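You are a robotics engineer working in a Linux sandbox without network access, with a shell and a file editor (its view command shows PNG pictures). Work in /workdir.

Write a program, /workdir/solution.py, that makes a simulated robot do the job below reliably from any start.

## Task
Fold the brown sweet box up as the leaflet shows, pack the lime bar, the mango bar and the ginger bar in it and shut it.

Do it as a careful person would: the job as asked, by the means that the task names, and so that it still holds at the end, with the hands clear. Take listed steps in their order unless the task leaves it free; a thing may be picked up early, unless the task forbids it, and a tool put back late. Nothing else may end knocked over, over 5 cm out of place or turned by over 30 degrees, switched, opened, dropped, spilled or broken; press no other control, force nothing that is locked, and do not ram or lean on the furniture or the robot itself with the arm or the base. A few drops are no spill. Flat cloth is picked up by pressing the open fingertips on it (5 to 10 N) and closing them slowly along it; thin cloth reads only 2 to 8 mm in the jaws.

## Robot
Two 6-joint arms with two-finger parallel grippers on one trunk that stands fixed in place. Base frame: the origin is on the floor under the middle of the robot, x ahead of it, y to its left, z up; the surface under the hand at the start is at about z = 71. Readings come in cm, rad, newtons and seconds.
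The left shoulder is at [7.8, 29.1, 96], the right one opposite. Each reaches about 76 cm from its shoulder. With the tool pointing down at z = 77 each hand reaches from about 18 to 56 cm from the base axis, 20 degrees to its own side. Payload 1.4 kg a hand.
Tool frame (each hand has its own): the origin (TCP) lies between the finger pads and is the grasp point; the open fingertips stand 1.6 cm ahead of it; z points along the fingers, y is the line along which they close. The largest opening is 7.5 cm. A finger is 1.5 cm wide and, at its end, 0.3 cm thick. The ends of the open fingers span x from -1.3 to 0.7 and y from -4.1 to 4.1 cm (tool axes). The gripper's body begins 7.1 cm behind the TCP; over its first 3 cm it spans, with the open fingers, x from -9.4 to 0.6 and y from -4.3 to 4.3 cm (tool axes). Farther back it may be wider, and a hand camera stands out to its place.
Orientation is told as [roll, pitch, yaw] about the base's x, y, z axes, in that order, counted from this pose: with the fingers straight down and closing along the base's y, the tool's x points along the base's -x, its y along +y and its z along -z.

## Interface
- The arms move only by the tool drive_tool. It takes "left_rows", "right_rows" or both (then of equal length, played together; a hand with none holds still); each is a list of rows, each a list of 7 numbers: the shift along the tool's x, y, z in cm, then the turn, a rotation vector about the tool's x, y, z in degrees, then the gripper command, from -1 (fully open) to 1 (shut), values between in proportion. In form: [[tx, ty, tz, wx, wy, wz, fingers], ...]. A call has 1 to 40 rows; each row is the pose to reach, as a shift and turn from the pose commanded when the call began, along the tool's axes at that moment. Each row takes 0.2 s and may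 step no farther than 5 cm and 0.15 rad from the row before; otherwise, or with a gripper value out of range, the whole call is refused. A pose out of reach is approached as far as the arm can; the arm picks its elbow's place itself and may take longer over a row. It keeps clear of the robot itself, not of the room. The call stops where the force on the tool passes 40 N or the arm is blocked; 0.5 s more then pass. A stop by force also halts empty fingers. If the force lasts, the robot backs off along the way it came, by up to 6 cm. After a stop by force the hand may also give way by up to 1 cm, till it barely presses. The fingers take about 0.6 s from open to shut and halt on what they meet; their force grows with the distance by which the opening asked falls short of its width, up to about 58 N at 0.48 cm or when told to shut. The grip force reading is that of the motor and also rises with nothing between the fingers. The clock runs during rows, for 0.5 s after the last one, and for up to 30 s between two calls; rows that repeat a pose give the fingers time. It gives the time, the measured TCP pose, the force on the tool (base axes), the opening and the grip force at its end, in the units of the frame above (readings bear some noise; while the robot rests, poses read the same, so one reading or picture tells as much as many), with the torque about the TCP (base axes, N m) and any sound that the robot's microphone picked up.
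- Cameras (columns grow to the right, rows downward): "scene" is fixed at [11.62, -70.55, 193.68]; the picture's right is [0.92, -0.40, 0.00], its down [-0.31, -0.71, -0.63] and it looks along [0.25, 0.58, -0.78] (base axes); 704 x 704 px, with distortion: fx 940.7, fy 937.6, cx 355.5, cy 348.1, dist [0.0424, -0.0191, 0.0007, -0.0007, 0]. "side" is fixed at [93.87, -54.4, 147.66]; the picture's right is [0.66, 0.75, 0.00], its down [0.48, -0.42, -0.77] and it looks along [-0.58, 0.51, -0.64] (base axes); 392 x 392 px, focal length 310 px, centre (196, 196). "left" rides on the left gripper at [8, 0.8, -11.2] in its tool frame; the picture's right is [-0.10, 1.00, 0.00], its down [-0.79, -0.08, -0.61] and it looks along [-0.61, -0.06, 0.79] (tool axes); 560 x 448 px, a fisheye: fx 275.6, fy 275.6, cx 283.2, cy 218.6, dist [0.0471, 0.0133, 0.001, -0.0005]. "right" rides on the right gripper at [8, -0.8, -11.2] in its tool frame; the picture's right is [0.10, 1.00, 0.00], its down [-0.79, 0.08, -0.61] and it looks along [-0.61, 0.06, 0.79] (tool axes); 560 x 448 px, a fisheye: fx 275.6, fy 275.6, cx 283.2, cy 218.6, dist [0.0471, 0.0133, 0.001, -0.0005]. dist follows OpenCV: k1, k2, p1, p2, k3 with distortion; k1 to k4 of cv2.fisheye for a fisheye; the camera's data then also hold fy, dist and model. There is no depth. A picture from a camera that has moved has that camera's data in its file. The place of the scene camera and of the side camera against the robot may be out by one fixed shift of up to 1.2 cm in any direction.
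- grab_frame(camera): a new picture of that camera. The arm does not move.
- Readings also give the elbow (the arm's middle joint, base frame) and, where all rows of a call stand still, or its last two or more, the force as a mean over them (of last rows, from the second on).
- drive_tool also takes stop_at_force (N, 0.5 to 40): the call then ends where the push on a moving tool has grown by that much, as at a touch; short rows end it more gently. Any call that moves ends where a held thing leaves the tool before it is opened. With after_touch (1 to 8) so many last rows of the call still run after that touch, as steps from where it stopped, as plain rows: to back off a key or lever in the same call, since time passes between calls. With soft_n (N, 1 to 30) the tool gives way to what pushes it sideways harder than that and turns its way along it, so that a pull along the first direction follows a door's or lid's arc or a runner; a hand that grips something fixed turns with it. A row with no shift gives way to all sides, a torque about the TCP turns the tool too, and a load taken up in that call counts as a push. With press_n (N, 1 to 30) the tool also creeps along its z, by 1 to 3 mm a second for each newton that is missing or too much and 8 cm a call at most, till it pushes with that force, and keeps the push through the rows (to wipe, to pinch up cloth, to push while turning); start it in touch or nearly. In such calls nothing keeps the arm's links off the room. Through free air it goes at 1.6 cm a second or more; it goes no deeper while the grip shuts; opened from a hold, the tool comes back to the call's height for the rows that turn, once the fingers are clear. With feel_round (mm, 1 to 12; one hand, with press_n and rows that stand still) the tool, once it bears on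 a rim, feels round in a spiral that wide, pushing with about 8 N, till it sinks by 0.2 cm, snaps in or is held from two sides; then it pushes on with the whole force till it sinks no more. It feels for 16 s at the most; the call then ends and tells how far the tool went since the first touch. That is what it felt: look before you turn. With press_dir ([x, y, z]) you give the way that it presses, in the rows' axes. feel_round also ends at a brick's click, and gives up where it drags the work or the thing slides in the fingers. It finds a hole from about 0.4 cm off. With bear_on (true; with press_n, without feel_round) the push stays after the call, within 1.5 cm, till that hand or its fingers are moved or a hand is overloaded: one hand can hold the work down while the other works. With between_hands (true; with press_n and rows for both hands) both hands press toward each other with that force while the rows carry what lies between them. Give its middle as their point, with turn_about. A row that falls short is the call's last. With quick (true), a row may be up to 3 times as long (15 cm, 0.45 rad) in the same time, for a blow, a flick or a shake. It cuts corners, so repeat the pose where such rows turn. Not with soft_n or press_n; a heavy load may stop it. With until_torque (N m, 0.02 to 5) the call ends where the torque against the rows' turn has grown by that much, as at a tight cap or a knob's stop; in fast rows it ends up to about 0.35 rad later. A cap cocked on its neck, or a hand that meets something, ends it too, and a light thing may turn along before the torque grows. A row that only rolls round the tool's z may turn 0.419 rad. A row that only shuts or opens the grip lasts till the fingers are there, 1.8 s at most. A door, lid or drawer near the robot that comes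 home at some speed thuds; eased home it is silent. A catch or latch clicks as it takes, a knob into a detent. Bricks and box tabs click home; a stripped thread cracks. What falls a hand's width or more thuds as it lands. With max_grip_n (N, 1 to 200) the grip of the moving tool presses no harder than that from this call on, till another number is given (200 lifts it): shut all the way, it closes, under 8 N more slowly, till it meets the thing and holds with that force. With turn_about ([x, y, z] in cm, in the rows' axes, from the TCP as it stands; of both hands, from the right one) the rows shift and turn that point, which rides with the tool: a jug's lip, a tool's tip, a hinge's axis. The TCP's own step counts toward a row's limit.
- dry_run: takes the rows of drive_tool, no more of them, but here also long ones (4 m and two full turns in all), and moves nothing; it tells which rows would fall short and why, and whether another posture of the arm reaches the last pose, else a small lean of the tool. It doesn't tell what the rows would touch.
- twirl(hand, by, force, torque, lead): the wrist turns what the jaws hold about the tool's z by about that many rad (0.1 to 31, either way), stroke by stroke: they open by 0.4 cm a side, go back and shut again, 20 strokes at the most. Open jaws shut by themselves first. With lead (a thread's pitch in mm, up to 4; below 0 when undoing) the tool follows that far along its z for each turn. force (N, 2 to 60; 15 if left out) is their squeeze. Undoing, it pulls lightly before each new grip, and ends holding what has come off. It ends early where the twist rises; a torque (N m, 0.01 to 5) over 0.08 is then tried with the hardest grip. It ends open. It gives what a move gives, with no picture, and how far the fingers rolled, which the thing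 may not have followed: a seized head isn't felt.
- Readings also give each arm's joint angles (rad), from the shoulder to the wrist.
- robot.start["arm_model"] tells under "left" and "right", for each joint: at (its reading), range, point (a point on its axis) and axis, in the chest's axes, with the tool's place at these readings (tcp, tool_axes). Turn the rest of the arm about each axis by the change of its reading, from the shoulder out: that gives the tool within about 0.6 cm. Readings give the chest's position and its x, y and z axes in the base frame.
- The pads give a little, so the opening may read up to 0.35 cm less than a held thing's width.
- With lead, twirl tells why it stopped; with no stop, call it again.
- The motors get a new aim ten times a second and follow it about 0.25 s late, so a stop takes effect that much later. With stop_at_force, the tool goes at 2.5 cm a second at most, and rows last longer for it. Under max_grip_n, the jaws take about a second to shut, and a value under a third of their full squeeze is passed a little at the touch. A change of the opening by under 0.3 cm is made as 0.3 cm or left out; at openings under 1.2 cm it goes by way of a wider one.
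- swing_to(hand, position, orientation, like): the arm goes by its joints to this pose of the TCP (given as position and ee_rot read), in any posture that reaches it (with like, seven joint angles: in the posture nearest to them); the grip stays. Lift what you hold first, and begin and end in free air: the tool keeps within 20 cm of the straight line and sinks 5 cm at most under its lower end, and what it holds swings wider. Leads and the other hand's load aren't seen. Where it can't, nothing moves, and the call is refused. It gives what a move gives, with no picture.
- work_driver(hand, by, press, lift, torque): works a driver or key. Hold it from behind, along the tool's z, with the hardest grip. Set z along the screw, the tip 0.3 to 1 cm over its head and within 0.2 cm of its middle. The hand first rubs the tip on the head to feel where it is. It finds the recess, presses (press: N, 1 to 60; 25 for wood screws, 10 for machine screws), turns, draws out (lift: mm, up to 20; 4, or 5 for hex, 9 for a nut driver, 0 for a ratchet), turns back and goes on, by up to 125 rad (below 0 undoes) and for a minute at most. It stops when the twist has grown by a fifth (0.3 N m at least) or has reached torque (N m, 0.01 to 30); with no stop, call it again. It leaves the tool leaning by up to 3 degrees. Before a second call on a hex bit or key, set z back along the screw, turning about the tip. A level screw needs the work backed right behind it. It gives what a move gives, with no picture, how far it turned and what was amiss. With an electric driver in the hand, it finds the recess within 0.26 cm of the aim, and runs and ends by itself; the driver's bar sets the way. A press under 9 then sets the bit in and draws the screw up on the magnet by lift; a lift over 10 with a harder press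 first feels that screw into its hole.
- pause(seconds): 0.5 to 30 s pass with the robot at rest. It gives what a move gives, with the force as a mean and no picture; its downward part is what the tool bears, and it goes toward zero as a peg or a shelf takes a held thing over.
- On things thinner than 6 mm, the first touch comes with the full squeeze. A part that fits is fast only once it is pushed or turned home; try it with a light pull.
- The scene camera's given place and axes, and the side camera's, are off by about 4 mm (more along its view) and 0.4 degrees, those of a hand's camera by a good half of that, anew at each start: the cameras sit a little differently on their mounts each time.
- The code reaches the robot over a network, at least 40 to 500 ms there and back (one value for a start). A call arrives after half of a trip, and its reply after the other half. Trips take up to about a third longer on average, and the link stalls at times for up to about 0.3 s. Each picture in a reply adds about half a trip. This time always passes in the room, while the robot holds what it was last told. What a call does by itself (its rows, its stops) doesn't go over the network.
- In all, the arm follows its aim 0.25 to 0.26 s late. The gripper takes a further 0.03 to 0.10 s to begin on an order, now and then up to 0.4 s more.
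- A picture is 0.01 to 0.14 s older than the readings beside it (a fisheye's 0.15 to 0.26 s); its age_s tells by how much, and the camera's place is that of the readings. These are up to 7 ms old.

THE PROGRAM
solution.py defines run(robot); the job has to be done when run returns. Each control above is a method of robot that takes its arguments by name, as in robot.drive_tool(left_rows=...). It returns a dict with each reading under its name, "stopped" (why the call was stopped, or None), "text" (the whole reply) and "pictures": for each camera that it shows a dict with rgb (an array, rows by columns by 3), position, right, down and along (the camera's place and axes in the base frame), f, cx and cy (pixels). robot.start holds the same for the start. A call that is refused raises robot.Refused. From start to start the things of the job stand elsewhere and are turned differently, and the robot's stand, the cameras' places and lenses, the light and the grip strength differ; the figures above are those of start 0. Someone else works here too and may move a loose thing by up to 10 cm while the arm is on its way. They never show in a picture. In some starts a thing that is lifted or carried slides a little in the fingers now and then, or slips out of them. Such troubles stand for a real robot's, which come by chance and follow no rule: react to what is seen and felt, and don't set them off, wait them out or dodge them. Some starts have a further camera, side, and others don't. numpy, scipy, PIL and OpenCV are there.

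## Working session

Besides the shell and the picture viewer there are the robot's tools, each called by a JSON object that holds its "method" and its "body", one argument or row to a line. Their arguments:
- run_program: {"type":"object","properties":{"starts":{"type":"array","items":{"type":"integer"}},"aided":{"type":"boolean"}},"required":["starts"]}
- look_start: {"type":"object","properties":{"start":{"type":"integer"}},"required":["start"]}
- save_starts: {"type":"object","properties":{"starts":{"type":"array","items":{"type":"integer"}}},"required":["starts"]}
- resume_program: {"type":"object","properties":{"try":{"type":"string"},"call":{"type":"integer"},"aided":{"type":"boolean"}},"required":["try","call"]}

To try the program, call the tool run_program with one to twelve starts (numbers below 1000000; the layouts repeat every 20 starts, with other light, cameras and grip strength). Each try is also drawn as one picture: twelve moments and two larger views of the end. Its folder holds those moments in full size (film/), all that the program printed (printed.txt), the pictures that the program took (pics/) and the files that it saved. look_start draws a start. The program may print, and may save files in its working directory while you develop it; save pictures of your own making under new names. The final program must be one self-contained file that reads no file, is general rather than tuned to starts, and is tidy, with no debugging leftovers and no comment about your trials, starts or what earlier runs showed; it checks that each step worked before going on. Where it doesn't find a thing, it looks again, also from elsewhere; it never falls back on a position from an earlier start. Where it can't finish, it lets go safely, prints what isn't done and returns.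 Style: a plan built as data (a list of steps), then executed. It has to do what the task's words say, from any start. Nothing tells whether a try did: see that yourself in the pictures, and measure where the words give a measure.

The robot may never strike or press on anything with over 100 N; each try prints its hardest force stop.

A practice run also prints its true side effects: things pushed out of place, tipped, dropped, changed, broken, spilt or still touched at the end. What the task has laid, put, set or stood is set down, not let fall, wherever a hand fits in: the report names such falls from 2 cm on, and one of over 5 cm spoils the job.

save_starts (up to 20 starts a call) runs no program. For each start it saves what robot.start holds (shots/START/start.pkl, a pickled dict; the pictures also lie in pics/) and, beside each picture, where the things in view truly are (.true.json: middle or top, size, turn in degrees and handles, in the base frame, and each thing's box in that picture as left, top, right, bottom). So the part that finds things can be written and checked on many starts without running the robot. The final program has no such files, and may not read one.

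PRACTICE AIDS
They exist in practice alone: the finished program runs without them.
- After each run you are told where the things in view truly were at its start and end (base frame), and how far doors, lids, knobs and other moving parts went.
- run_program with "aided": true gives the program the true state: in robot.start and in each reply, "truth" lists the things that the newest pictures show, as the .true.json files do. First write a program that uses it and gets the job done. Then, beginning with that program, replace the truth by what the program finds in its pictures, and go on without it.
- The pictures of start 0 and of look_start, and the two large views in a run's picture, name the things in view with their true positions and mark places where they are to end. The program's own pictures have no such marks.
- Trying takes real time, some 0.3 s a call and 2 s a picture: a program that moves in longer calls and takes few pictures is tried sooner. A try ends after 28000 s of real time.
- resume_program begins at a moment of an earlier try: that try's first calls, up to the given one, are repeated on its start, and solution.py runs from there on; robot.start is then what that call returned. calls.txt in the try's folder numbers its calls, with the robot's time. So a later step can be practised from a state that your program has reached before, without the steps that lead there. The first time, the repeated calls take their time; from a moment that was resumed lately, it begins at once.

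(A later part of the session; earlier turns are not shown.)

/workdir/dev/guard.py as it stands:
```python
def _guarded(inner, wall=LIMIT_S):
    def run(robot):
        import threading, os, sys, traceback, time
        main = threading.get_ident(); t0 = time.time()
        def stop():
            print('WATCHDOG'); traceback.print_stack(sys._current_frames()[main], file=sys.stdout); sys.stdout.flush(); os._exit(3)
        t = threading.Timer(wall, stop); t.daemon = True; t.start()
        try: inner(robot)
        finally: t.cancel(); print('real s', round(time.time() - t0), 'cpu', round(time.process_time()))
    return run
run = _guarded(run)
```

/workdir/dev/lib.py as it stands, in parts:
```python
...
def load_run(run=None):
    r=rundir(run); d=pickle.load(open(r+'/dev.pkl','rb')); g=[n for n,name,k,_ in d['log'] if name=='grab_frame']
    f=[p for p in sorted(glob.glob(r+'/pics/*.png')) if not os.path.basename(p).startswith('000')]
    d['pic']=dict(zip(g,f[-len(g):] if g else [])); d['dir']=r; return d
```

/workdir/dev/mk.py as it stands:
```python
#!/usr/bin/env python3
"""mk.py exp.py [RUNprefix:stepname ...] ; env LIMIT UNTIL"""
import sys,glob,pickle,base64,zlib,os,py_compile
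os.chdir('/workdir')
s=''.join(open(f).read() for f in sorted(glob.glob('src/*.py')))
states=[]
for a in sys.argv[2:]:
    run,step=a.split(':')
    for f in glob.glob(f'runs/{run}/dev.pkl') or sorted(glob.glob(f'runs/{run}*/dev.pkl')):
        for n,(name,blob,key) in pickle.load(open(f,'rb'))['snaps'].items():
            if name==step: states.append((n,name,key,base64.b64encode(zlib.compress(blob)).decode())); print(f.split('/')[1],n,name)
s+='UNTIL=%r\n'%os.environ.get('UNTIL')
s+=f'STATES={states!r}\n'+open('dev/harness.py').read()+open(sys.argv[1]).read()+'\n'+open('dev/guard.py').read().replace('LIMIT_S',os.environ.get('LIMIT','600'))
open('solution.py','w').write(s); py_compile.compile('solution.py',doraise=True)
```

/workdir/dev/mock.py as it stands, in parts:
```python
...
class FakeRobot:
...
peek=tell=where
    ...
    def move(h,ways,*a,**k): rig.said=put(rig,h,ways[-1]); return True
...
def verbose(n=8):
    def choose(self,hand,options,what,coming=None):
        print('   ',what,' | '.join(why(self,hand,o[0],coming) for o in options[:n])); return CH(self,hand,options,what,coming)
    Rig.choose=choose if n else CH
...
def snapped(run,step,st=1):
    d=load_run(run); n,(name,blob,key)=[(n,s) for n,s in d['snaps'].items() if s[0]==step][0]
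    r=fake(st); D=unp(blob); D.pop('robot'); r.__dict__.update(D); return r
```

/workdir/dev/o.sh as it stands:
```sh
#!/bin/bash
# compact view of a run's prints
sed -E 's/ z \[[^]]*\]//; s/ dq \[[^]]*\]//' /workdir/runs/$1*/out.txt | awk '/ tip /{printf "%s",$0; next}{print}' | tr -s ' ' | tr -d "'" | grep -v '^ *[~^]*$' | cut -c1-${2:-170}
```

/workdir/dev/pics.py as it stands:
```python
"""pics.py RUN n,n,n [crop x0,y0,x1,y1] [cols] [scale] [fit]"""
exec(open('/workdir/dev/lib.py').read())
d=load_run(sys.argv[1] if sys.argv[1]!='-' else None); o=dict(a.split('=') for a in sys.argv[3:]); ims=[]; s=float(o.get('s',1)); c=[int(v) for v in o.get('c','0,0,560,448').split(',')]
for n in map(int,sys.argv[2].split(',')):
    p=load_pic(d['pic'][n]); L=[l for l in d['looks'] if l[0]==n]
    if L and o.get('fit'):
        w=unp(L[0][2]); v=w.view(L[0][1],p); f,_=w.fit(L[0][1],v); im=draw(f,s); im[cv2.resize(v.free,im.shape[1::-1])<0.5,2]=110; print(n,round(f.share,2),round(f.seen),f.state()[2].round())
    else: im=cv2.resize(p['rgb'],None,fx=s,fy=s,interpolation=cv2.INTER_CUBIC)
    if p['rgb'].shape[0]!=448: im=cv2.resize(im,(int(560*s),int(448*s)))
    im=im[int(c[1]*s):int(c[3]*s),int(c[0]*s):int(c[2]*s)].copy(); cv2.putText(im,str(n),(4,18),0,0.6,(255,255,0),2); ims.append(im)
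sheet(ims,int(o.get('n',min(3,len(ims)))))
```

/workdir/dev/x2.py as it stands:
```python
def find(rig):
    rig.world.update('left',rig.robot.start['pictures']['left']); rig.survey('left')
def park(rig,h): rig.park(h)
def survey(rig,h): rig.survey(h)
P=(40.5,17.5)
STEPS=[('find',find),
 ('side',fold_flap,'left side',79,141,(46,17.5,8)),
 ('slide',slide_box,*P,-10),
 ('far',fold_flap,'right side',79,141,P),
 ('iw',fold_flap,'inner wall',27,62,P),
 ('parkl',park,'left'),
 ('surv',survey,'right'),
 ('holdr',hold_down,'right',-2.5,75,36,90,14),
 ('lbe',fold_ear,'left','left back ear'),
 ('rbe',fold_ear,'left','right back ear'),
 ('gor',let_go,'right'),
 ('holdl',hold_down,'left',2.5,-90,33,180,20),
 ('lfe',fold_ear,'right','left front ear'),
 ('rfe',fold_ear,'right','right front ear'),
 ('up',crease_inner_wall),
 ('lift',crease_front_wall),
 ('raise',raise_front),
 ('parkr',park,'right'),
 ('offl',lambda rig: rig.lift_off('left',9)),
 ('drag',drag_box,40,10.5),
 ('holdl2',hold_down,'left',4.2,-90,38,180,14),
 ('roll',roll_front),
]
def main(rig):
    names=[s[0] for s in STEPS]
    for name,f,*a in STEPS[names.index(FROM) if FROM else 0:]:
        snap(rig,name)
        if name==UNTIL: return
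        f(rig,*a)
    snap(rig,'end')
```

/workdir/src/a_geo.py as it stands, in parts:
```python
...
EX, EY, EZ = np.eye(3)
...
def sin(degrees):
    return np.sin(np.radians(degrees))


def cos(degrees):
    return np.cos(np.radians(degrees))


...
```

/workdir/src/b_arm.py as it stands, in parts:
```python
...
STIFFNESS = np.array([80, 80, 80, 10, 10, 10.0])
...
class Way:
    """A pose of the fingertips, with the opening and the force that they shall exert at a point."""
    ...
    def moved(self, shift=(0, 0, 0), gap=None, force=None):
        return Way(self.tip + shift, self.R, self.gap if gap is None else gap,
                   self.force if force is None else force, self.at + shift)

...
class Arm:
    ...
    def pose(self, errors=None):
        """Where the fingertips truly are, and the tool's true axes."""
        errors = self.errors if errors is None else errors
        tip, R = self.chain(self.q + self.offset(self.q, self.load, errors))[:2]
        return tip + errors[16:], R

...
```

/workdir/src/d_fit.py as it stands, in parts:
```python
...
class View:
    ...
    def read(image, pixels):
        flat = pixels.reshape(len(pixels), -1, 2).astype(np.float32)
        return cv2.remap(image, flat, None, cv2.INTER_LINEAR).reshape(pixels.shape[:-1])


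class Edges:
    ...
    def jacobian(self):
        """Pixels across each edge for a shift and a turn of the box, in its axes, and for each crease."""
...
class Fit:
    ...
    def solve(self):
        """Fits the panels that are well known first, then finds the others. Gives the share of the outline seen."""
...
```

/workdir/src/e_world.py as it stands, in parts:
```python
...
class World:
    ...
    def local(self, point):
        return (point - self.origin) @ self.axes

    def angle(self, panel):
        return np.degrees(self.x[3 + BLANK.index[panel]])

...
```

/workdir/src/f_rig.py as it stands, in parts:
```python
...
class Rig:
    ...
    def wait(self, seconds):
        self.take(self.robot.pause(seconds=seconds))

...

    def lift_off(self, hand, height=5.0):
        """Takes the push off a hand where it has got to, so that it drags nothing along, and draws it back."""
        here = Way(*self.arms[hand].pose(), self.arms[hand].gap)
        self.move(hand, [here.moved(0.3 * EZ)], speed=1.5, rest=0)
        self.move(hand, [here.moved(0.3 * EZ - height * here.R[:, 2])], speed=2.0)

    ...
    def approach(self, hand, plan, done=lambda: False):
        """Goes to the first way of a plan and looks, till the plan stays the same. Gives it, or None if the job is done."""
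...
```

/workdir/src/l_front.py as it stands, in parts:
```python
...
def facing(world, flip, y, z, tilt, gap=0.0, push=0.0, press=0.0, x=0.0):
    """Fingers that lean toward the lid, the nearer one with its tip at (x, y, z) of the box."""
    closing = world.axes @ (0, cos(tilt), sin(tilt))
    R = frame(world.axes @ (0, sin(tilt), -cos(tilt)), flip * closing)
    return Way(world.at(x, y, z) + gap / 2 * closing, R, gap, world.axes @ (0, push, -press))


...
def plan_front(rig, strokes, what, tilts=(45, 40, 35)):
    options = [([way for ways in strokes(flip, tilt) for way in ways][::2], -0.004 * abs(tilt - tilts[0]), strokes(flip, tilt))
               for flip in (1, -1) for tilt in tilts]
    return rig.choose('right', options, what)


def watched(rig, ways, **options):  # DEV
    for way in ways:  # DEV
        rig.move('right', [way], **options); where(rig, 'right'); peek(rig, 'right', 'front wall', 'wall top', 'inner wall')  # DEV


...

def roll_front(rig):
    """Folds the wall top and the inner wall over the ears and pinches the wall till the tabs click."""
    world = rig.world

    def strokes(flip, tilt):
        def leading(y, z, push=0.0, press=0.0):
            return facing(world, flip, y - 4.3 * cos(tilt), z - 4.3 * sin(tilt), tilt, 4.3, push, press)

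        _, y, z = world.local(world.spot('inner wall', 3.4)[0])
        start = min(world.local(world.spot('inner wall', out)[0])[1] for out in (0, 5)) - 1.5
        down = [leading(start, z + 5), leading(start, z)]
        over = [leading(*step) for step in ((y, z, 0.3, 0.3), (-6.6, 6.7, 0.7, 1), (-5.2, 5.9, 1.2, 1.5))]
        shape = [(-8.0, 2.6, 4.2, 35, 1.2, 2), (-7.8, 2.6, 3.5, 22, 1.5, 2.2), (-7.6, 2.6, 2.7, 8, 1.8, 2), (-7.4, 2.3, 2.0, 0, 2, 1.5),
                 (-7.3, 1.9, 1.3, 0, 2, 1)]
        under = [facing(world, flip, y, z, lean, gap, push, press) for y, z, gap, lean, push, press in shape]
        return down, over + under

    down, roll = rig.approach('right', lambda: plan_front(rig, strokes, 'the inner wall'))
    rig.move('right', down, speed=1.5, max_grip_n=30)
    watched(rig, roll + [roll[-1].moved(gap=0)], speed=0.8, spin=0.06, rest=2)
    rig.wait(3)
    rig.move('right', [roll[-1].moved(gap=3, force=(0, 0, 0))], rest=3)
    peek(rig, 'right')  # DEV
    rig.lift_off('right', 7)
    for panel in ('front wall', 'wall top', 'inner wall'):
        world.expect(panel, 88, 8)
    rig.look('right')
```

View /workdir/runs/050_start1/film.png

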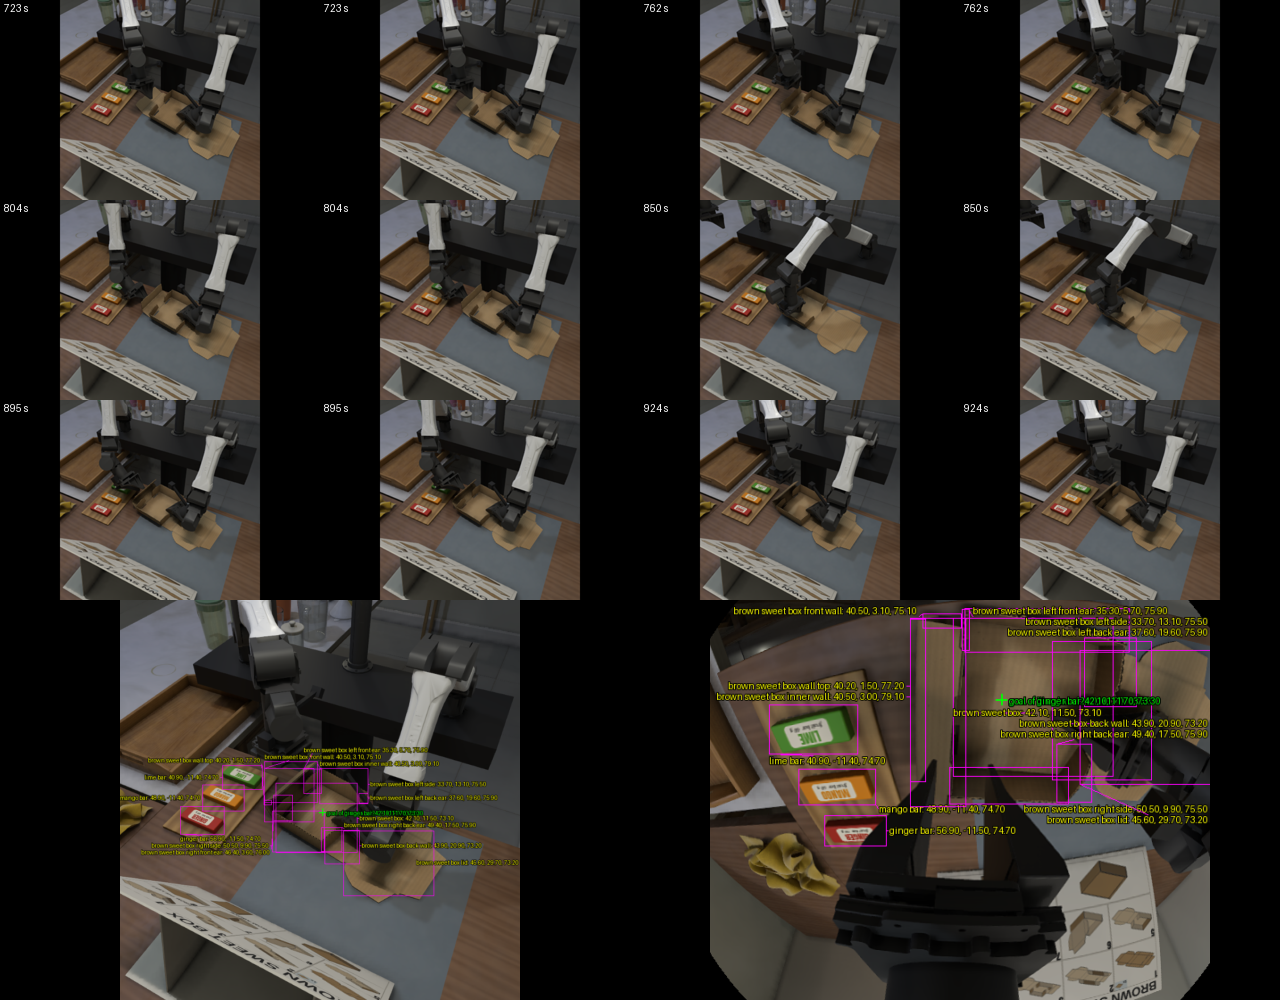

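```bash
cd /workdir && python3 - <<'E'
import re
s=open('src/f_rig.py').read()
s=s.replace('''    def lift_off(self''','''    def guide(self, hand, ways, most, more=(0, 0, 0), **options):
        """Takes a hand along the ways, adding the push that keeps the fingertips on them. Gives that push."""
        arm, more = self.arms[hand], np.array(more, float)
        for way in ways:
            for _ in range(3):
                if not self.move(hand, [way.moved(force=way.force + more)], **options):
                    return more
                miss, J = way.tip - arm.pose()[0], arm.jacobian(arm.q)[:3]
                if np.linalg.norm(miss) < 0.2:
                    break
                before, more = more, more + 0.8 * np.linalg.solve(0.01 * J @ (J / STIFFNESS).T, miss)
                more /= max(1, np.linalg.norm(more) / most)
                if np.linalg.norm(more - before) < 0.2:
                    break
            print('      force', (way.force + more) @ self.world.axes, 'miss', miss @ self.world.axes, end='')  # DEV
            peek(self, hand, 'front wall', 'wall top', 'inner wall', 'left side', 'right side')  # DEV
        return more

    def lift_off(self''')
open('src/f_rig.py','w').write(s)
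s=open('src/l_front.py').read()
i=s.index('def roll_front')
s=s[:i]+'''def roll_front(rig):
    """Holds the front wall up with one finger while the other rolls the inner wall over the ears, and pinches them."""
    world = rig.world

    def strokes(flip, tilt):
        def behind(angle, radius, onward):
            y, z = -7.15 - radius * cos(angle) - 0.2 * sin(angle), radius * sin(angle) - 0.2 * cos(angle)
            return facing(world, flip, y, z, tilt, 7, onward * sin(angle), -onward * cos(angle))

        start = world.angle('front wall')
        up = [behind(angle, 3.9, np.interp(angle, (start - 10, start + 20), (0, 1.5))) for angle in np.linspace(start - 12, 81, 4)]
        over = up[0].moved(-6 * up[0].R[:, 2])
        shape = [(-7.9, 3.7, 4.6, tilt, 1.5, 0), (-7.8, 3.0, 4.3, tilt, 1, 1.5), (-7.75, 2.45, 4.3, tilt, 0.5, 3), (-7.7, 2.0, 4.0, 38, 0, 4),
                 (-7.6, 1.9, 3.3, 28, 0, 4), (-7.45, 1.8, 2.4, 17, 0.5, 3), (-7.35, 1.7, 1.7, 8, 1, 2), (-7.3, 1.6, 1.0, 0, 1, 2)]
        return [over, up[0]], up[1:], [facing(world, flip, y, z, lean, gap, push, press) for y, z, gap, lean, push, press in shape]

    down, up, roll = rig.approach('right', lambda: plan_front(rig, strokes, 'the inner wall'))
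    rig.move('right', down, speed=1.5, max_grip_n=30)
    more = rig.guide('right', up, 3, speed=0.8)
    more = rig.guide('right', roll, 10, more, speed=0.8, spin=0.06)
    watched(rig, [roll[-1].moved(gap=0, force=roll[-1].force + more)], rest=6)
    rig.wait(3)
    peek(rig, 'right')  # DEV
    rig.move('right', [Way(*rig.arms['right'].pose(), 3)], rest=3)
    peek(rig, 'right')  # DEV
    rig.lift_off('right', 7)
    peek(rig, 'right')  # DEV
'''
open('src/l_front.py','w').write(s)
E
cat > dev/t15.py <<'E'
exec(open('/workdir/dev/mock.py').read())
r=snapped('050','roll'); verbose(6)
r.guide=lambda h,w,*a,**k:(r.move(h,w),print(r.said),np.zeros(3))[2]
roll_front(r)
E
python3 dev/t15.py; dev/mk.py dev/x2.py 050:roll
```

```text
    the inner wall apart=0.11@6 | apart=0.11@6 | apart=0.11@6 | J6=-0.10@0 apart=0.03@6 | J6=-0.10@0 apart=0.03@6 | J6=-0.10@0 apart=0.03@6
r at [-0.  -5.5  6.3] tilt 45 az 90 x 180 q [ 33.  42. 105.  -1.  59.  53.] cap 1.00
r at [-0.  -6.8  1.6] tilt 0 az 10 x 180 q [42. 67. 51. 62. 90. 53.] cap 1.00
050_start1 524 roll
```

{"method": "resume_program", "body": {
  "try": "050_start1",
  "call": 524,
  "aided": true
}}

```text
start 1: the program ran to its end; ended at 940 s after 51 calls; force stops 0; side effects: sweets is still touched; sweets roll is still touched; sweets inner is still touched; picture: runs/051_start1/film.png
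truly, at the start (base frame, cm): brown sweet box middle [48.5, 18.4, 73.1], turned -6.0 degrees; lime bar middle [40.9, -11.4, 74.7], turned -91.0 degrees; brown sweet box inside top [48.5, 18.5, 73.3], turned -6.0 degrees; mango bar middle [48.9, -11.4, 74.7], turned -91.0 degrees; ginger bar middle [56.9, -11.5, 74.7], turned -91.0 degrees; brown sweet box left side middle [38.0, 19.6, 73.1], turned to -0.0 degrees (shut 90.0, open 0.0); brown sweet box left front ear middle [36.9, 9.9, 73.1], turned to -0.0 degrees (shut 90.0, open 0.0); brown sweet box left back ear middle [39.1, 29.0, 73.1], turned to 0.0 degrees (shut 90.0, open 0.0); sweets board middle [48.9, -11.4, 73.4], turned -91.0 degrees; brown sweet box front wall middle [47.4, 8.9, 73.1], turned to -0.0 degrees (shut 90.0, open 0.0); brown sweet box wall top middle [47.1, 6.2, 73.1], turned to -0.0 degrees (shut 90.0, open 0.0); brown sweet box back wall middle [49.5, 27.8, 73.1], turned to -0.0 degrees (shut 90.0, open 0.0); brown sweet box inner wall middle [46.8, 3.6, 73.1], turned to 0.0 degrees (shut 90.0, open 0.0); brown sweet box left lid wing middle [41.2, 38.2, 73.1], turned to 0.0 degrees (shut 90.0, open 0.0); brown sweet box right side middle [58.9, 17.2, 73.1], turned to -0.0 degrees (shut 90.0, open 0.0); brown sweet box lid middle [50.6, 36.8, 73.1], turned to 0.0 degrees (shut 90.0, open 0.0)
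truly, at the end (base frame, cm): brown sweet box middle [42.6, 12.1, 75.8], turned -10.0 degrees; lime bar middle [40.9, -11.4, 74.7], turned -91.0 degrees; brown sweet box inside top [42.6, 12.3, 75.9], turned -10.0 degrees; mango bar middle [48.9, -11.4, 74.7], turned -91.0 degrees; ginger bar middle [56.9, -11.5, 74.7], turned -91.0 degrees; brown sweet box inner wall middle [41.5, 6.5, 83.3], turned to 109.7 degrees (shut 90.0, open 0.0); brown sweet box front wall middle [41.3, 5.0, 80.7], turned to 53.4 degrees (shut 90.0, open 0.0); brown sweet box wall top middle [41.1, 4.3, 83.3], turned to 2.4 degrees (shut 90.0, open 0.0); brown sweet box back wall middle [44.2, 21.0, 73.1], turned to 21.6 degrees (shut 90.0, open 0.0); brown sweet box left front ear middle [36.1, 7.5, 80.9], turned to 82.9 degrees (shut 90.0, open 0.0); brown sweet box right front ear middle [47.8, 6.7, 80.8], turned to 107.2 degrees (shut 90.0, open 0.0); brown sweet box left back ear middle [38.2, 20.6, 75.6], turned to 83.8 degrees (shut 90.0, open 0.0); brown sweet box right back ear middle [50.1, 18.7, 75.9], turned to 80.6 degrees (shut 90.0, open 0.0); brown sweet box right side middle [51.4, 11.4, 77.9], turned to 74.7 degrees (shut 90.0, open 0.0); brown sweet box left side middle [34.4, 14.5, 78.0], turned to 83.3 degrees (shut 90.0, open 0.0); brown sweet box lid middle [45.8, 29.9, 73.2], turned to 0.1 degrees (shut 90.0, open 0.0)
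truly, parts that move: brown sweet box left side turns from 90 (shut) to 0 (open) degrees: -0 at the start, -0 to 90.5 on the way, 83.3 at the end; brown sweet box left front ear turns from 90 (shut) to 0 (open) degrees: -0 at the start, -0 to 118.4 on the way, 82.9 at the end; brown sweet box left back ear turns from 90 (shut) to 0 (open) degrees: 0 at the start, 0 to 83.9 on the way, 83.8 at the end; brown sweet box front wall turns from 90 (shut) to 0 (open) degrees: -0 at the start, -0 to 79.4 on the way, 53.4 at the end; brown sweet box wall top turns from 90 (shut) to 0 (open) degrees: -0 at the start, -10.2 to 2.7 on the way, 2.4 at the end; brown sweet box back wall turns from 90 (shut) to 0 (open) degrees: -0 at the start, -0 to 21.6 on the way, 21.6 at the end; brown sweet box inner wall turns from 90 (shut) to 0 (open) degrees: 0 at the start, 0 to 129.9 on the way, 109.7 at the end; brown sweet box left lid wing turns from 90 (shut) to 0 (open) degrees: 0 at the start, 0 to 0 on the way, 0 at the end
real s 129 cpu 2
```

```bash
cd /workdir && dev/o.sh 051 200; python3 - <<'E'
exec(open('/workdir/dev/lib.py').read())
d=load_run('051'); print(sorted(d['pic']))
E
```

```text
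resumed roll 524 mismatch 0.02
== roll @525 t=886.0
 #528 r 0.75/83 box 40.3 11.3 -11 err(-1.8 -0.1 -0.1 0 t0) ls 79/81 lfe 87/87 lbe 83/84 rs 70/72 rfe 90/90 rbe 80/81 fw 50/49 iw 63/64
 force [0. 0.49 0.38] miss [-0.19 -0.03 -0.01] #531 true {iw: 64.2, fw: 51.7, rs: 71.7, ls: 80.9}
 force [0. 1.23 0.53] miss [-0.16 0. -0.05] #533 true {iw: 64.2, fw: 66.8, rs: 71.7, ls: 80.9}
 force [-0.19 1.98 0.12] miss [-0.17 0.08 0.05] #536 true {iw: 64.2, fw: 79.4, rs: 71.7, ls: 80.8}
 force [-0.13 10.34 -2.87] miss [0.03 0.89 0.58] #540 true {iw: 99.9, wt: -3.6, fw: 58.8, rs: 71.7, ls: 80.7}
 force [ 0.17 10.4 -4.92] miss [0.1 0.63 0.31] #543 true {iw: 108.2, wt: -3.8, fw: 54.9, rs: 71.9, ls: 80.7}
 force [ 0.69 9.19 -7.89] miss [ 0.06 0.56 -0.12] #547 true {iw: 108.9, wt: -3.8, fw: 55.1, rs: 72.6, ls: 80.7}
 force [ 0.67 8.67 -8.94] miss [0.01 0.31 0.06] #549 true {iw: 119.2, wt: 1.9, fw: 54.4, rfe: 106.6, rs: 88.7, ls: 90.0}
 force [ 0.67 8.17 -9.73] miss [-0.07 -0.12 -0.22] #553 true {iw: 124.8, wt: -5.1, fw: 60.5, lfe: 118.0, rfe: 131.7, rs: 90.4, ls: 90.5}
 force [ 0.57 6.65 -10.25] miss [-0.22 -0.81 -0.61] #557 true {iw: 121.5, wt: -5.2, fw: 68.9, lfe: 96.2, rfe: 144.6, rs: 92.2, ls: 88.8}
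 force [ -0.12 2.91 -10.1 ] miss [-0.45 -1.44 -0.74] #561 true {iw: 115.8, fw: 74.0, wt: -2.4, lfe: 95.3, rfe: 148.9, rs: 92.2, ls: 86.9}
 force [ -1.05 -1.64 -11.21] miss [-0.48 -1.57 -0.68] #565 true {iw: 110.5, fw: 74.6, wt: 2.7, lfe: 93.2, rfe: 149.8, rs: 92.2, ls: 86.1}
 r tip [ 0.45 -5.28 2.26] gap 4.37 #567 true {iw: 110.3, fw: 74.9, wt: 2.7, lfe: 93.3, rfe: 149.9, rs: 92.2, ls: 86.1}
 #569 true {iw: 110.2, fw: 75.1, wt: 2.7, lfe: 93.3, rbe: 80.6, lbe: 83.9, rfe: 149.9, rs: 92.2, ls: 86.0}
 #571 true {iw: 110.0, fw: 75.2, wt: 2.7, lfe: 93.2, rbe: 80.6, lbe: 83.9, rfe: 150.0, rs: 92.2, ls: 85.9}
 #574 true {iw: 109.7, fw: 53.5, wt: 2.4, bw: 21.5, lfe: 82.9, rfe: 107.3, lbe: 83.8, rbe: 80.6, rs: 74.7, ls: 83.3}
== end @575 t=940.2
[528, 531, 533, 536, 540, 543, 547, 549, 553, 557, 561, 565, 567, 569, 571, 574]
```

View /workdir/runs/051_start1/film.png

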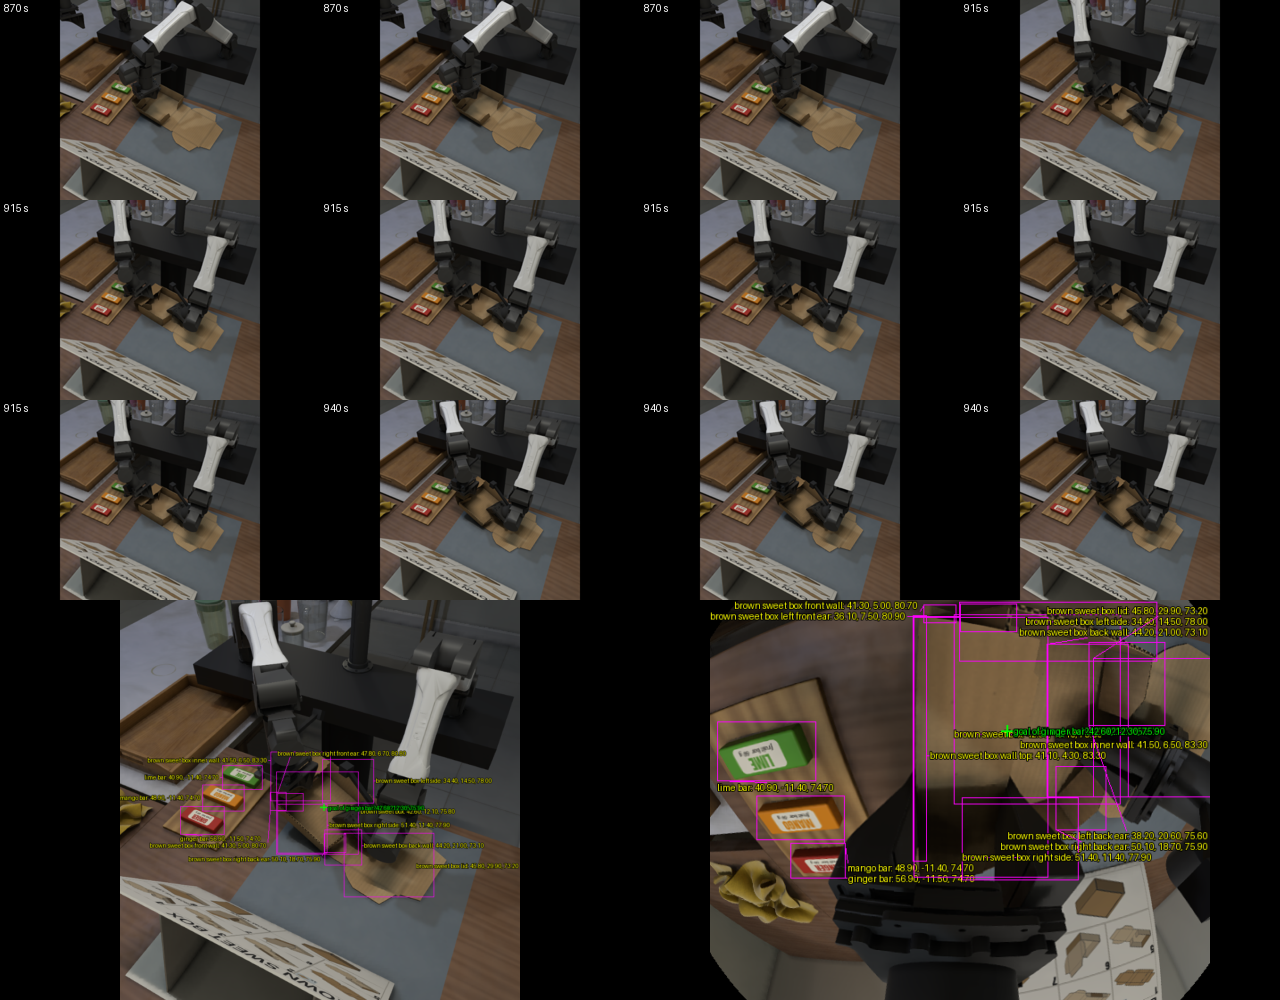

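```bash
cd /workdir && python3 dev/pics.py 051 536,540,543,549,553,561 s=0.75
```

```text
(no output)
```

View /workdir/v/a.png

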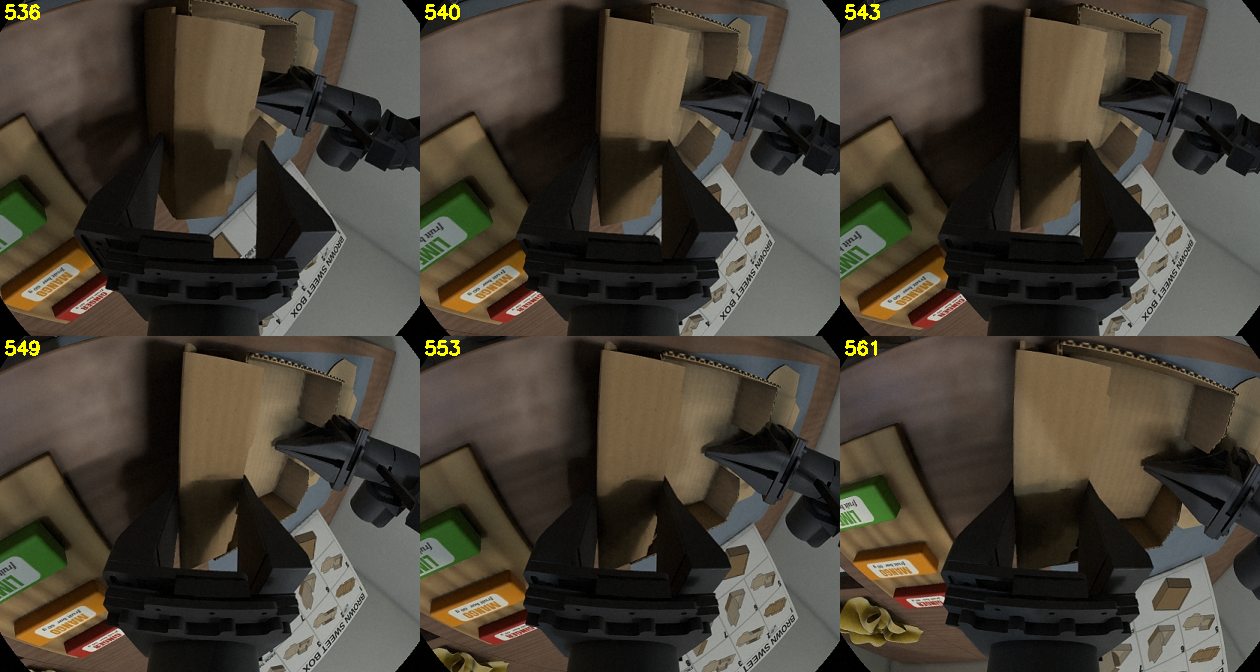

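```bash
cd /workdir && python3 - <<'E'
s=open('src/l_front.py').read()
i=s.index('def roll_front')
s=s[:i]+'''def roll_front(rig):
    """One fingertip on the inner wall stands the front wall up and rolls it over the ears; then the jaws pinch them."""
    world = rig.world

    def strokes(flip, tilt):
        def leading(front, inner, off=0.15, push=0.0):
            ray, normal = np.array([-cos(front + inner), sin(front + inner)]), -np.array([sin(front + inner), cos(front + inner)])
            y, z = np.array([-7.15 - 5.4 * cos(front), 5.4 * sin(front)]) + 3.2 * ray + off * normal
            return facing(world, flip, y - 4.3 * cos(tilt), z - 4.3 * sin(tilt), tilt, 4.3, -push * normal[0], push * normal[1])

        front, inner = world.angle('front wall'), world.angle('inner wall')
        first = leading(front, inner, 1.5)
        up = [leading(front + s * (84 - front), inner + 8 * s, push=1.5 * s) for s in (0.35, 0.7, 1)]
        shape = [(-7.7, 2.5, 4.3, tilt, 0, 3), (-7.6, 2.0, 4.0, 38, 0, 4), (-7.5, 1.9, 3.3, 28, 0, 4),
                 (-7.4, 1.8, 2.4, 17, 0.5, 3), (-7.35, 1.7, 1.7, 8, 1, 2), (-7.3, 1.6, 1.0, 0, 1, 2)]
        return [first.moved(4 * EZ), first], up, [facing(world, flip, y, z, lean, gap, push, press) for y, z, gap, lean, push, press in shape]

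    down, up, roll = rig.approach('right', lambda: plan_front(rig, strokes, 'the inner wall'))
    rig.move('right', down, speed=1.5, max_grip_n=30)
    more = rig.guide('right', up, 3, speed=0.8)
    more = rig.guide('right', roll, 8, more, speed=0.8, spin=0.06)
    watched(rig, [roll[-1].moved(gap=0, force=roll[-1].force + more)], rest=6)
    rig.wait(3)
    peek(rig, 'right')  # DEV
    rig.move('right', [Way(*rig.arms['right'].pose(), 6.5)], rest=3)
    peek(rig, 'right')  # DEV
    rig.lift_off('right', 7)
    peek(rig, 'right')  # DEV
'''
open('src/l_front.py','w').write(s)
E
cat >> dev/t15.py <<'E'
r.guide=lambda h,ws,*a,**k:([print(r.world.local(w.tip+w.gap/2*w.R[:,1]*np.sign(w.R[1,1])).round(2),(w.force@r.world.axes).round(1)) for w in ws],np.zeros(3))[1]
roll_front(r)
E
python3 dev/t15.py; dev/mk.py dev/x2.py 050:roll
```

```text
    the inner wall apart=0.11@5 | apart=0.11@5 | apart=0.11@5 | J6=-0.11@0 apart=0.03@5 | J6=-0.12@0 apart=0.03@5 | J6=-0.13@0 apart=0.03@5
r at [ 0.  -6.4  5.3] tilt 45 az 90 x 180 q [ 32.  42. 107.  -3.  58.  52.] cap 1.00
r at [-0.  -6.8  1.6] tilt 0 az 10 x 180 q [42. 67. 51. 62. 90. 53.] cap 1.00
    the inner wall apart=0.11@5 | apart=0.11@5 | apart=0.11@5 | J6=-0.11@0 apart=0.03@5 | J6=-0.12@0 apart=0.03@5 | J6=-0.13@0 apart=0.03@5
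[ 0.   -7.94  7.37] [ 0.   0.4 -0.3]
[ 0.   -6.25  7.25] [-0.   0.6 -0.8]
[ 0.   -4.87  6.85] [ 0.   0.6 -1.4]
[-0.   -4.66  5.54] [ 0.  0. -3.]
[ 0.   -4.45  4.46] [ 0.  0. -4.]
[ 0.   -4.59  3.45] [ 0.  0. -4.]
[-0.  -5.1  2.5] [-0.   0.5 -3. ]
[-0.   -5.67  1.94] [-0.  1. -2.]
[-0.  -6.3  1.6] [-0.  1. -2.]
050_start1 524 roll
```

{"method": "resume_program", "body": {
  "try": "050_start1",
  "call": 524,
  "aided": true
}}

```text
start 1: the program ran to its end; ended at 924 s after 32 calls; force stops 0; side effects: none; picture: runs/052_start1/film.png
truly, at the start (base frame, cm): brown sweet box middle [48.5, 18.4, 73.1], turned -6.0 degrees; lime bar middle [40.9, -11.4, 74.7], turned -91.0 degrees; brown sweet box inside top [48.5, 18.5, 73.3], turned -6.0 degrees; mango bar middle [48.9, -11.4, 74.7], turned -91.0 degrees; ginger bar middle [56.9, -11.5, 74.7], turned -91.0 degrees; brown sweet box left side middle [38.0, 19.6, 73.1], turned to -0.0 degrees (shut 90.0, open 0.0); brown sweet box left front ear middle [36.9, 9.9, 73.1], turned to -0.0 degrees (shut 90.0, open 0.0); brown sweet box left back ear middle [39.1, 29.0, 73.1], turned to 0.0 degrees (shut 90.0, open 0.0); sweets board middle [48.9, -11.4, 73.4], turned -91.0 degrees; brown sweet box front wall middle [47.4, 8.9, 73.1], turned to -0.0 degrees (shut 90.0, open 0.0); brown sweet box wall top middle [47.1, 6.2, 73.1], turned to -0.0 degrees (shut 90.0, open 0.0); brown sweet box back wall middle [49.5, 27.8, 73.1], turned to -0.0 degrees (shut 90.0, open 0.0); brown sweet box inner wall middle [46.8, 3.6, 73.1], turned to 0.0 degrees (shut 90.0, open 0.0); brown sweet box left lid wing middle [41.2, 38.2, 73.1], turned to 0.0 degrees (shut 90.0, open 0.0); brown sweet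 box right side middle [58.9, 17.2, 73.1], turned to -0.0 degrees (shut 90.0, open 0.0); brown sweet box lid middle [50.6, 36.8, 73.1], turned to 0.0 degrees (shut 90.0, open 0.0)
truly, at the end (base frame, cm): brown sweet box middle [43.4, 14.8, 73.2], turned -10.0 degrees; lime bar middle [40.9, -11.4, 74.7], turned -91.0 degrees; brown sweet box inside top [43.4, 15.0, 73.3], turned -10.0 degrees; mango bar middle [48.9, -11.4, 74.7], turned -91.0 degrees; ginger bar middle [56.9, -11.5, 74.7], turned -91.0 degrees; brown sweet box inner wall middle [41.9, 6.1, 79.1], turned to 80.0 degrees (shut 90.0, open 0.0); brown sweet box left back ear middle [38.8, 22.8, 75.9], turned to 83.6 degrees (shut 90.0, open 0.0); brown sweet box left side middle [35.0, 16.3, 75.5], turned to 81.1 degrees (shut 90.0, open 0.0); brown sweet box back wall middle [45.1, 24.2, 73.1], turned to -0.0 degrees (shut 90.0, open 0.0); brown sweet box right back ear middle [50.6, 20.9, 75.9], turned to 80.3 degrees (shut 90.0, open 0.0); brown sweet box right side middle [51.9, 13.3, 75.5], turned to 79.5 degrees (shut 90.0, open 0.0); brown sweet box wall top middle [41.6, 4.7, 77.1], turned to 1.1 degrees (shut 90.0, open 0.0); brown sweet box left front ear middle [36.7, 8.9, 75.9], turned to 87.2 degrees (shut 90.0, open 0.0); brown sweet box front wall middle [41.9, 6.3, 75.0], turned to 52.0 degrees (shut 90.0, open 0.0); brown sweet box right front ear middle [47.8, 6.9, 76.0], turned to 87.2 degrees (shut 90.0, open 0.0); brown sweet box lid middle [46.6, 33.0, 73.1], turned to 0.0 degrees (shut 90.0, open 0.0)
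truly, parts that move: brown sweet box left side turns from 90 (shut) to 0 (open) degrees: -0 at the start, -0 to 84.5 on the way, 81.1 at the end; brown sweet box left front ear turns from 90 (shut) to 0 (open) degrees: -0 at the start, -0 to 95.8 on the way, 87.2 at the end; brown sweet box left back ear turns from 90 (shut) to 0 (open) degrees: 0 at the start, 0 to 83.9 on the way, 83.6 at the end; brown sweet box front wall turns from 90 (shut) to 0 (open) degrees: -0 at the start, -0 to 91.2 on the way, 52 at the end; brown sweet box wall top turns from 90 (shut) to 0 (open) degrees: -0 at the start, -0.2 to 3.8 on the way, 1.1 at the end; brown sweet box back wall turns from 90 (shut) to 0 (open) degrees: -0 at the start, -0 to -0 on the way, -0 at the end; brown sweet box inner wall turns from 90 (shut) to 0 (open) degrees: 0 at the start, 0 to 126.1 on the way, 80 at the end; brown sweet box left lid wing turns from 90 (shut) to 0 (open) degrees: 0 at the start, 0 to 0 on the way, 0 at the end
real s 70 cpu 1
```

```bash
cd /workdir && dev/o.sh 052 200
```

```text
resumed roll 524 mismatch 0.02
== roll @525 t=886.0
 #528 r 0.73/76 box 40.4 11.3 -11 err(-1.7 -0.1 -0.1 0 t0) ls 79/81 lfe 87/87 lbe 83/84 rs 70/72 rfe 90/90 rbe 80/81 fw 49/49 iw 63/64
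 force [-0.84 0.05 -0.02] miss [ 0.01 -0.11 0.01] #533 true {iw: 79.0, fw: 55.2, rs: 71.7, ls: 80.9}
 force [-0.22 1.07 -0.42] miss [0.2 0.14 0.17] #537 true {iw: 85.0, fw: 63.5, rs: 71.7, ls: 80.9}
 force [-0.19 2.07 -0.75] miss [0.02 0.15 0.21] #541 true {iw: 82.6, fw: 78.9, rs: 71.7, ls: 80.8}
 force [ 0.27 2.86 -5.22] miss [-0.04 -0.26 -0.39] #545 true {iw: 82.5, fw: 89.4, rfe: 106.8, rs: 73.9, ls: 80.8}
 #546 stopped in row 4 (right hand): the held thing left the tool; the commanded pose is now the measured one
 r tip [ 1.01 -3.23 4.97] gap 1.18 #548 true {iw: 106.0, fw: 91.2, rfe: 107.0, lfe: 95.7, rs: 85.9}
 #550 true {iw: 126.1, fw: 90.5, rfe: 90.3, lfe: 90.1, lbe: 83.6, ls: 84.5, rbe: 80.3, rs: 84.8}
 #552 true {wt: 3.8, iw: 105.5, fw: 81.2, rfe: 88.0, lfe: 88.0, lbe: 83.6, ls: 82.9, rbe: 80.3, rs: 82.9}
 #555 true {iw: 80.0, lbe: 83.6, ls: 81.1, rbe: 80.3, rs: 79.5, lfe: 87.2, fw: 52.0, rfe: 87.2}
== end @556 t=924.3
```

```bash
cd /workdir && python3 - <<'E'
exec(open('/workdir/dev/lib.py').read())
d=load_run('052')
for n,name,k,r in d['log']:
    if 'left_position' in r: print(n,name,len(k.get('right_rows',[])),r['left_position'],r['right_position'],r['right_wrist_force'],r['right_finger_gap'],r['right_gripper_force'])
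print([l for l in d['log'] if l[0]==546])
E
python3 dev/pics.py 052 541,545,548,550,552,555 s=0.75
```

```text
525 pause 0 [42.61, 15.61, 74.31] [29.1, -40.64, 97.95] [0.2, -0.4, 0.6] 7.5 0.1
526 drive_tool 20 [42.61, 15.61, 74.31] [39.44, -0.94, 84.92] [-0.4, -0.4, 0.1] 4.2 0.1
527 pause 0 [42.62, 15.61, 74.31] [39.44, -0.93, 84.91] [0.2, -0.2, 0.9] 4.2 0.1
529 drive_tool 6 [42.62, 15.61, 74.31] [39.28, -0.87, 81.1] [-0.2, 0.0, -0.3] 4.2 0.2
530 drive_tool 5 [42.62, 15.61, 74.31] [40.18, 2.19, 81.1] [2.6, 1.0, -1.7] 4.2 0.1
531 drive_tool 2 [42.62, 15.61, 74.31] [40.07, 2.24, 81.06] [1.7, 0.4, 0.0] 4.2 0.1
532 drive_tool 2 [42.62, 15.61, 74.31] [39.76, 2.34, 80.99] [0.9, -0.4, 0.9] 4.2 0.1
534 drive_tool 4 [42.62, 15.61, 74.31] [39.79, 3.76, 80.71] [0.1, -1.6, 1.1] 4.2 0.3
535 drive_tool 2 [42.62, 15.61, 74.31] [39.82, 3.85, 80.75] [-0.8, -1.2, 0.6] 4.2 0.2
536 drive_tool 2 [42.62, 15.61, 74.31] [39.84, 3.84, 80.77] [-0.2, -1.5, 0.7] 4.2 0.2
538 drive_tool 3 [42.62, 15.61, 74.31] [40.21, 5.11, 80.41] [3.2, -0.4, 1.1] 4.2 0.9
539 drive_tool 2 [42.62, 15.62, 74.31] [40.22, 5.14, 80.38] [-0.6, -2.4, 1.4] 4.2 0.8
540 drive_tool 2 [42.63, 15.62, 74.31] [40.26, 5.18, 80.4] [0.3, -1.9, -0.2] 4.2 0.6
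542 drive_tool 5 [42.63, 15.62, 74.31] [40.36, 5.61, 79.83] [0.0, -2.6, 4.6] 4.22 1.9
543 drive_tool 2 [42.63, 15.62, 74.31] [40.41, 5.68, 79.7] [-1.4, -2.0, 4.4] 4.22 1.8
544 drive_tool 2 [42.63, 15.62, 74.31] [40.41, 5.73, 79.61] [-0.4, -2.3, 5.0] 4.24 2.1
546 drive_tool 4 [42.7, 15.14, 75.22] [40.65, 6.4, 79.97] [0.2, -0.7, 0.2] 3.89 0.4
547 drive_tool 13 [42.81, 15.41, 74.79] [42.09, 9.62, 80.38] [-0.2, -3.0, 13.7] 1.18 23.8
549 pause 0 [42.8, 15.42, 74.78] [42.04, 9.34, 80.27] [-0.4, -2.5, 13.3] 0.65 27.4
551 drive_tool 5 [42.8, 15.42, 74.77] [41.92, 9.27, 79.97] [0.1, -0.6, -0.2] 6.55 0.0
553 drive_tool 1 [42.8, 15.42, 74.77] [41.92, 9.3, 80.37] [-4.0, -5.0, -0.1] 6.55 0.1
554 drive_tool 7 [42.79, 15.42, 74.76] [41.17, 8.42, 86.85] [7.0, 6.1, 0.6] 6.55 0.2
556 pause 0 [42.79, 15.43, 74.75] [41.15, 8.42, 86.8] [1.3, 1.7, 0.3] 6.55 0.0
[(546, 'drive_tool', {'right_rows': [[0.1162413853915121, -0.4327019503480902, 0.3373539796991372, 2.9020795556527426, 0.18044291776925075, 0.08521420641646422, -0.1200000000000001], [0.17010847481624425, -0.7614741181935774, 0.6339913219788306, 5.554592658749845, 0.18079822331482134, 0.0023676005310550733, -0.09333333333333327], [0.24675537026655892, -1.090207789528145, 0.8728074655547096, 8.23215024405787, 0.2012094292697028, -0.09788343672839536, -0.06666666666666665], [0.24675537026655892, -1.090207789528145, 0.8728074655547096, 8.23215024405787, 0.2012094292697028, -0.09788343672839536, -0.06666666666666665]]}, {'stopped': 'stopped in row 4 (right hand): the held thing left the tool; the commanded pose is now the measured one', 'time_s': 910.6, 'left_position': [42.7, 15.14, 75.22], 'left_ee_rot': [-0.099, 0.653, 1.302], 'left_wrist_force': [0.1, 0.2, -0.6], 'left_torque': [-0.04, 0.09, 0.02], 'left_finger_gap': 0.04, 'left_gripper_force':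 0.0, 'left_joint angles': [0.037, 0.906, 0.0, 1.772, 0.518, 0.915, 1.353], 'left_elbow': [28.78, 29.21, 112.29], 'right_position': [40.65, 6.4, 79.97], 'right_ee_rot': [0.749, -0.045, -0.195], 'right_wrist_force': [0.2, -0.7, 0.2], 'right_torque': [0.07, 0.0, 0.02], 'right_finger_gap': 3.89, 'right_gripper_force': 0.4, 'right_joint angles': [0.595, 0.773, 0.0, 1.751, 0.01, 1.098, 0.925], 'right_elbow': [22.88, -18.49, 114.9], "right joints allow a turn about the tool's z of": [1.047, -2.967], 'chest position': [0.02, -0.02, 96.0], 'chest axes': [[1.0, 0.0, 0.0], [0.0, 1.0, 0.0], [0.0, 0.0, 1.0]], 'stopped in row 4 (right hand)': 'the held thing left the tool; the commanded pose is now the measured one', 'truth': [{'name': 'brown sweet box', 'centre': [42.3, 12.7, 73.1], 'size': [16.3, 14.3, 0.3], 'yaw': -11.0, 'tilt': 0, 'foot_top_z': [73.0, 73.3]}, {'name': 'lime bar', 'centre': [40.9, -11.4, 74.7], 'size': [9.6, 3.6, 1.7], 'yaw': -91.0, 'tilt': 0, 'foot_top_z': [73.9, 75.6]}, {'name': 'brown sweet box inside', 'top': [42.4, 12.9, 73.3], 'size': [13.6, 10.6], 'yaw': -11.0}, {'name': 'mango bar', 'centre': [48.9, -11.4, 74.7], 'size': [9.6, 3.6, 1.7], 'yaw': -91.0, 'tilt': 0, 'foot_top_z': [73.9, 75.6]}, {'name': 'ginger bar', 'centre': [56.9, -11.5, 74.7], 'size': [9.6, 3.6, 1.7], 'yaw': -91.0, 'tilt': 0, 'foot_top_z': [73.9, 75.6]}, {'name': 'brown sweet box wall top', 'centre': [40.9, 4.8, 78.1], 'moves': 'turns', 'axis': [-0.98, 0.18, 0.0], 'pivot': [40.9, 4.9, 77.8], 'now': 2.9, 'shut_open': [90.0, 0.0]}, {'name': 'brown sweet box inner wall', 'centre': [41.3, 7.0, 78.7], 'handles': [[41.6, 8.5, 78.8]], 'moves': 'turns', 'axis': [-0.98, 0.18, 0.0], 'pivot': [40.9, 4.8, 78.5], 'now': 91.9, 'shut_open': [90.0, 0.0]}, {'name': 'brown sweet box front wall', 'centre': [40.9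, 5.3, 75.5], 'moves': 'turns', 'axis': [-0.98, 0.18, 0.0], 'pivot': [41.0, 5.7, 73.1], 'now': 79.8, 'shut_open': [90.0, 0.0]}, {'name': 'brown sweet box right front ear', 'centre': [46.8, 5.1, 76.0], 'handles': [[44.5, 5.6, 76.1]], 'moves': 'turns', 'axis': [-0.2, 0.04, -0.98], 'pivot': [49.6, 4.4, 75.5], 'now': 93.1, 'shut_open': [90.0, 0.0]}, {'name': 'brown sweet box left front ear', 'centre': [35.5, 7.1, 76.0], 'handles': [[37.8, 6.6, 75.5]], 'moves': 'turns', 'axis': [-0.19, 0.03, 0.98], 'pivot': [32.6, 7.6, 75.5], 'now': 90.3, 'shut_open': [90.0, 0.0]}, {'name': 'brown sweet box back wall', 'centre': [44.1, 22.1, 73.2], 'moves': 'turns', 'axis': [0.98, -0.18, 0.0], 'pivot': [43.7, 19.7, 73.2], 'now': -0.0, 'shut_open': [90.0, 0.0]}, {'name': 'brown sweet box right back ear', 'centre': [49.6, 18.7, 76.0], 'handles': [[47.7, 19.4, 76.0]], 'moves': 'turns', 'axis': [0.2, -0.04, 0.98], 'pivot': [52.1, 17.8, 75.5], 'now': 80.6, 'shut_open': [90.0, 0.0]}, {'name': 'brown sweet box left back ear', 'centre': [37.8, 20.8, 76.0], 'handles': [[39.9, 20.6, 75.4]], 'moves': 'turns', 'axis': [0.19, -0.03, -0.98], 'pivot': [35.1, 21.0, 75.5], 'now': 83.8, 'shut_open': [90.0, 0.0]}, {'name': 'brown sweet box right side', 'centre': [50.8, 11.1, 75.5], 'moves': 'turns', 'axis': [-0.18, -0.98, 0.0], 'pivot': [50.4, 11.2, 73.1], 'now': 78.3, 'shut_open': [90.0, 0.0]}, {'name': 'brown sweet box left side', 'centre': [33.9, 14.3, 75.5], 'moves': 'turns', 'axis': [0.18, 0.98, 0.0], 'pivot': [34.3, 14.2, 73.1], 'now': 79.1, 'shut_open': [90.0, 0.0]}, {'name': 'brown sweet box lid', 'centre': [45.8, 30.9, 73.2], 'moves': 'turns', 'axis': [0.98, -0.18, 0.0], 'pivot': [44.5, 24.4, 73.2], 'now': 0.0, 'shut_open': [90.0, 0.0]}]})]
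```

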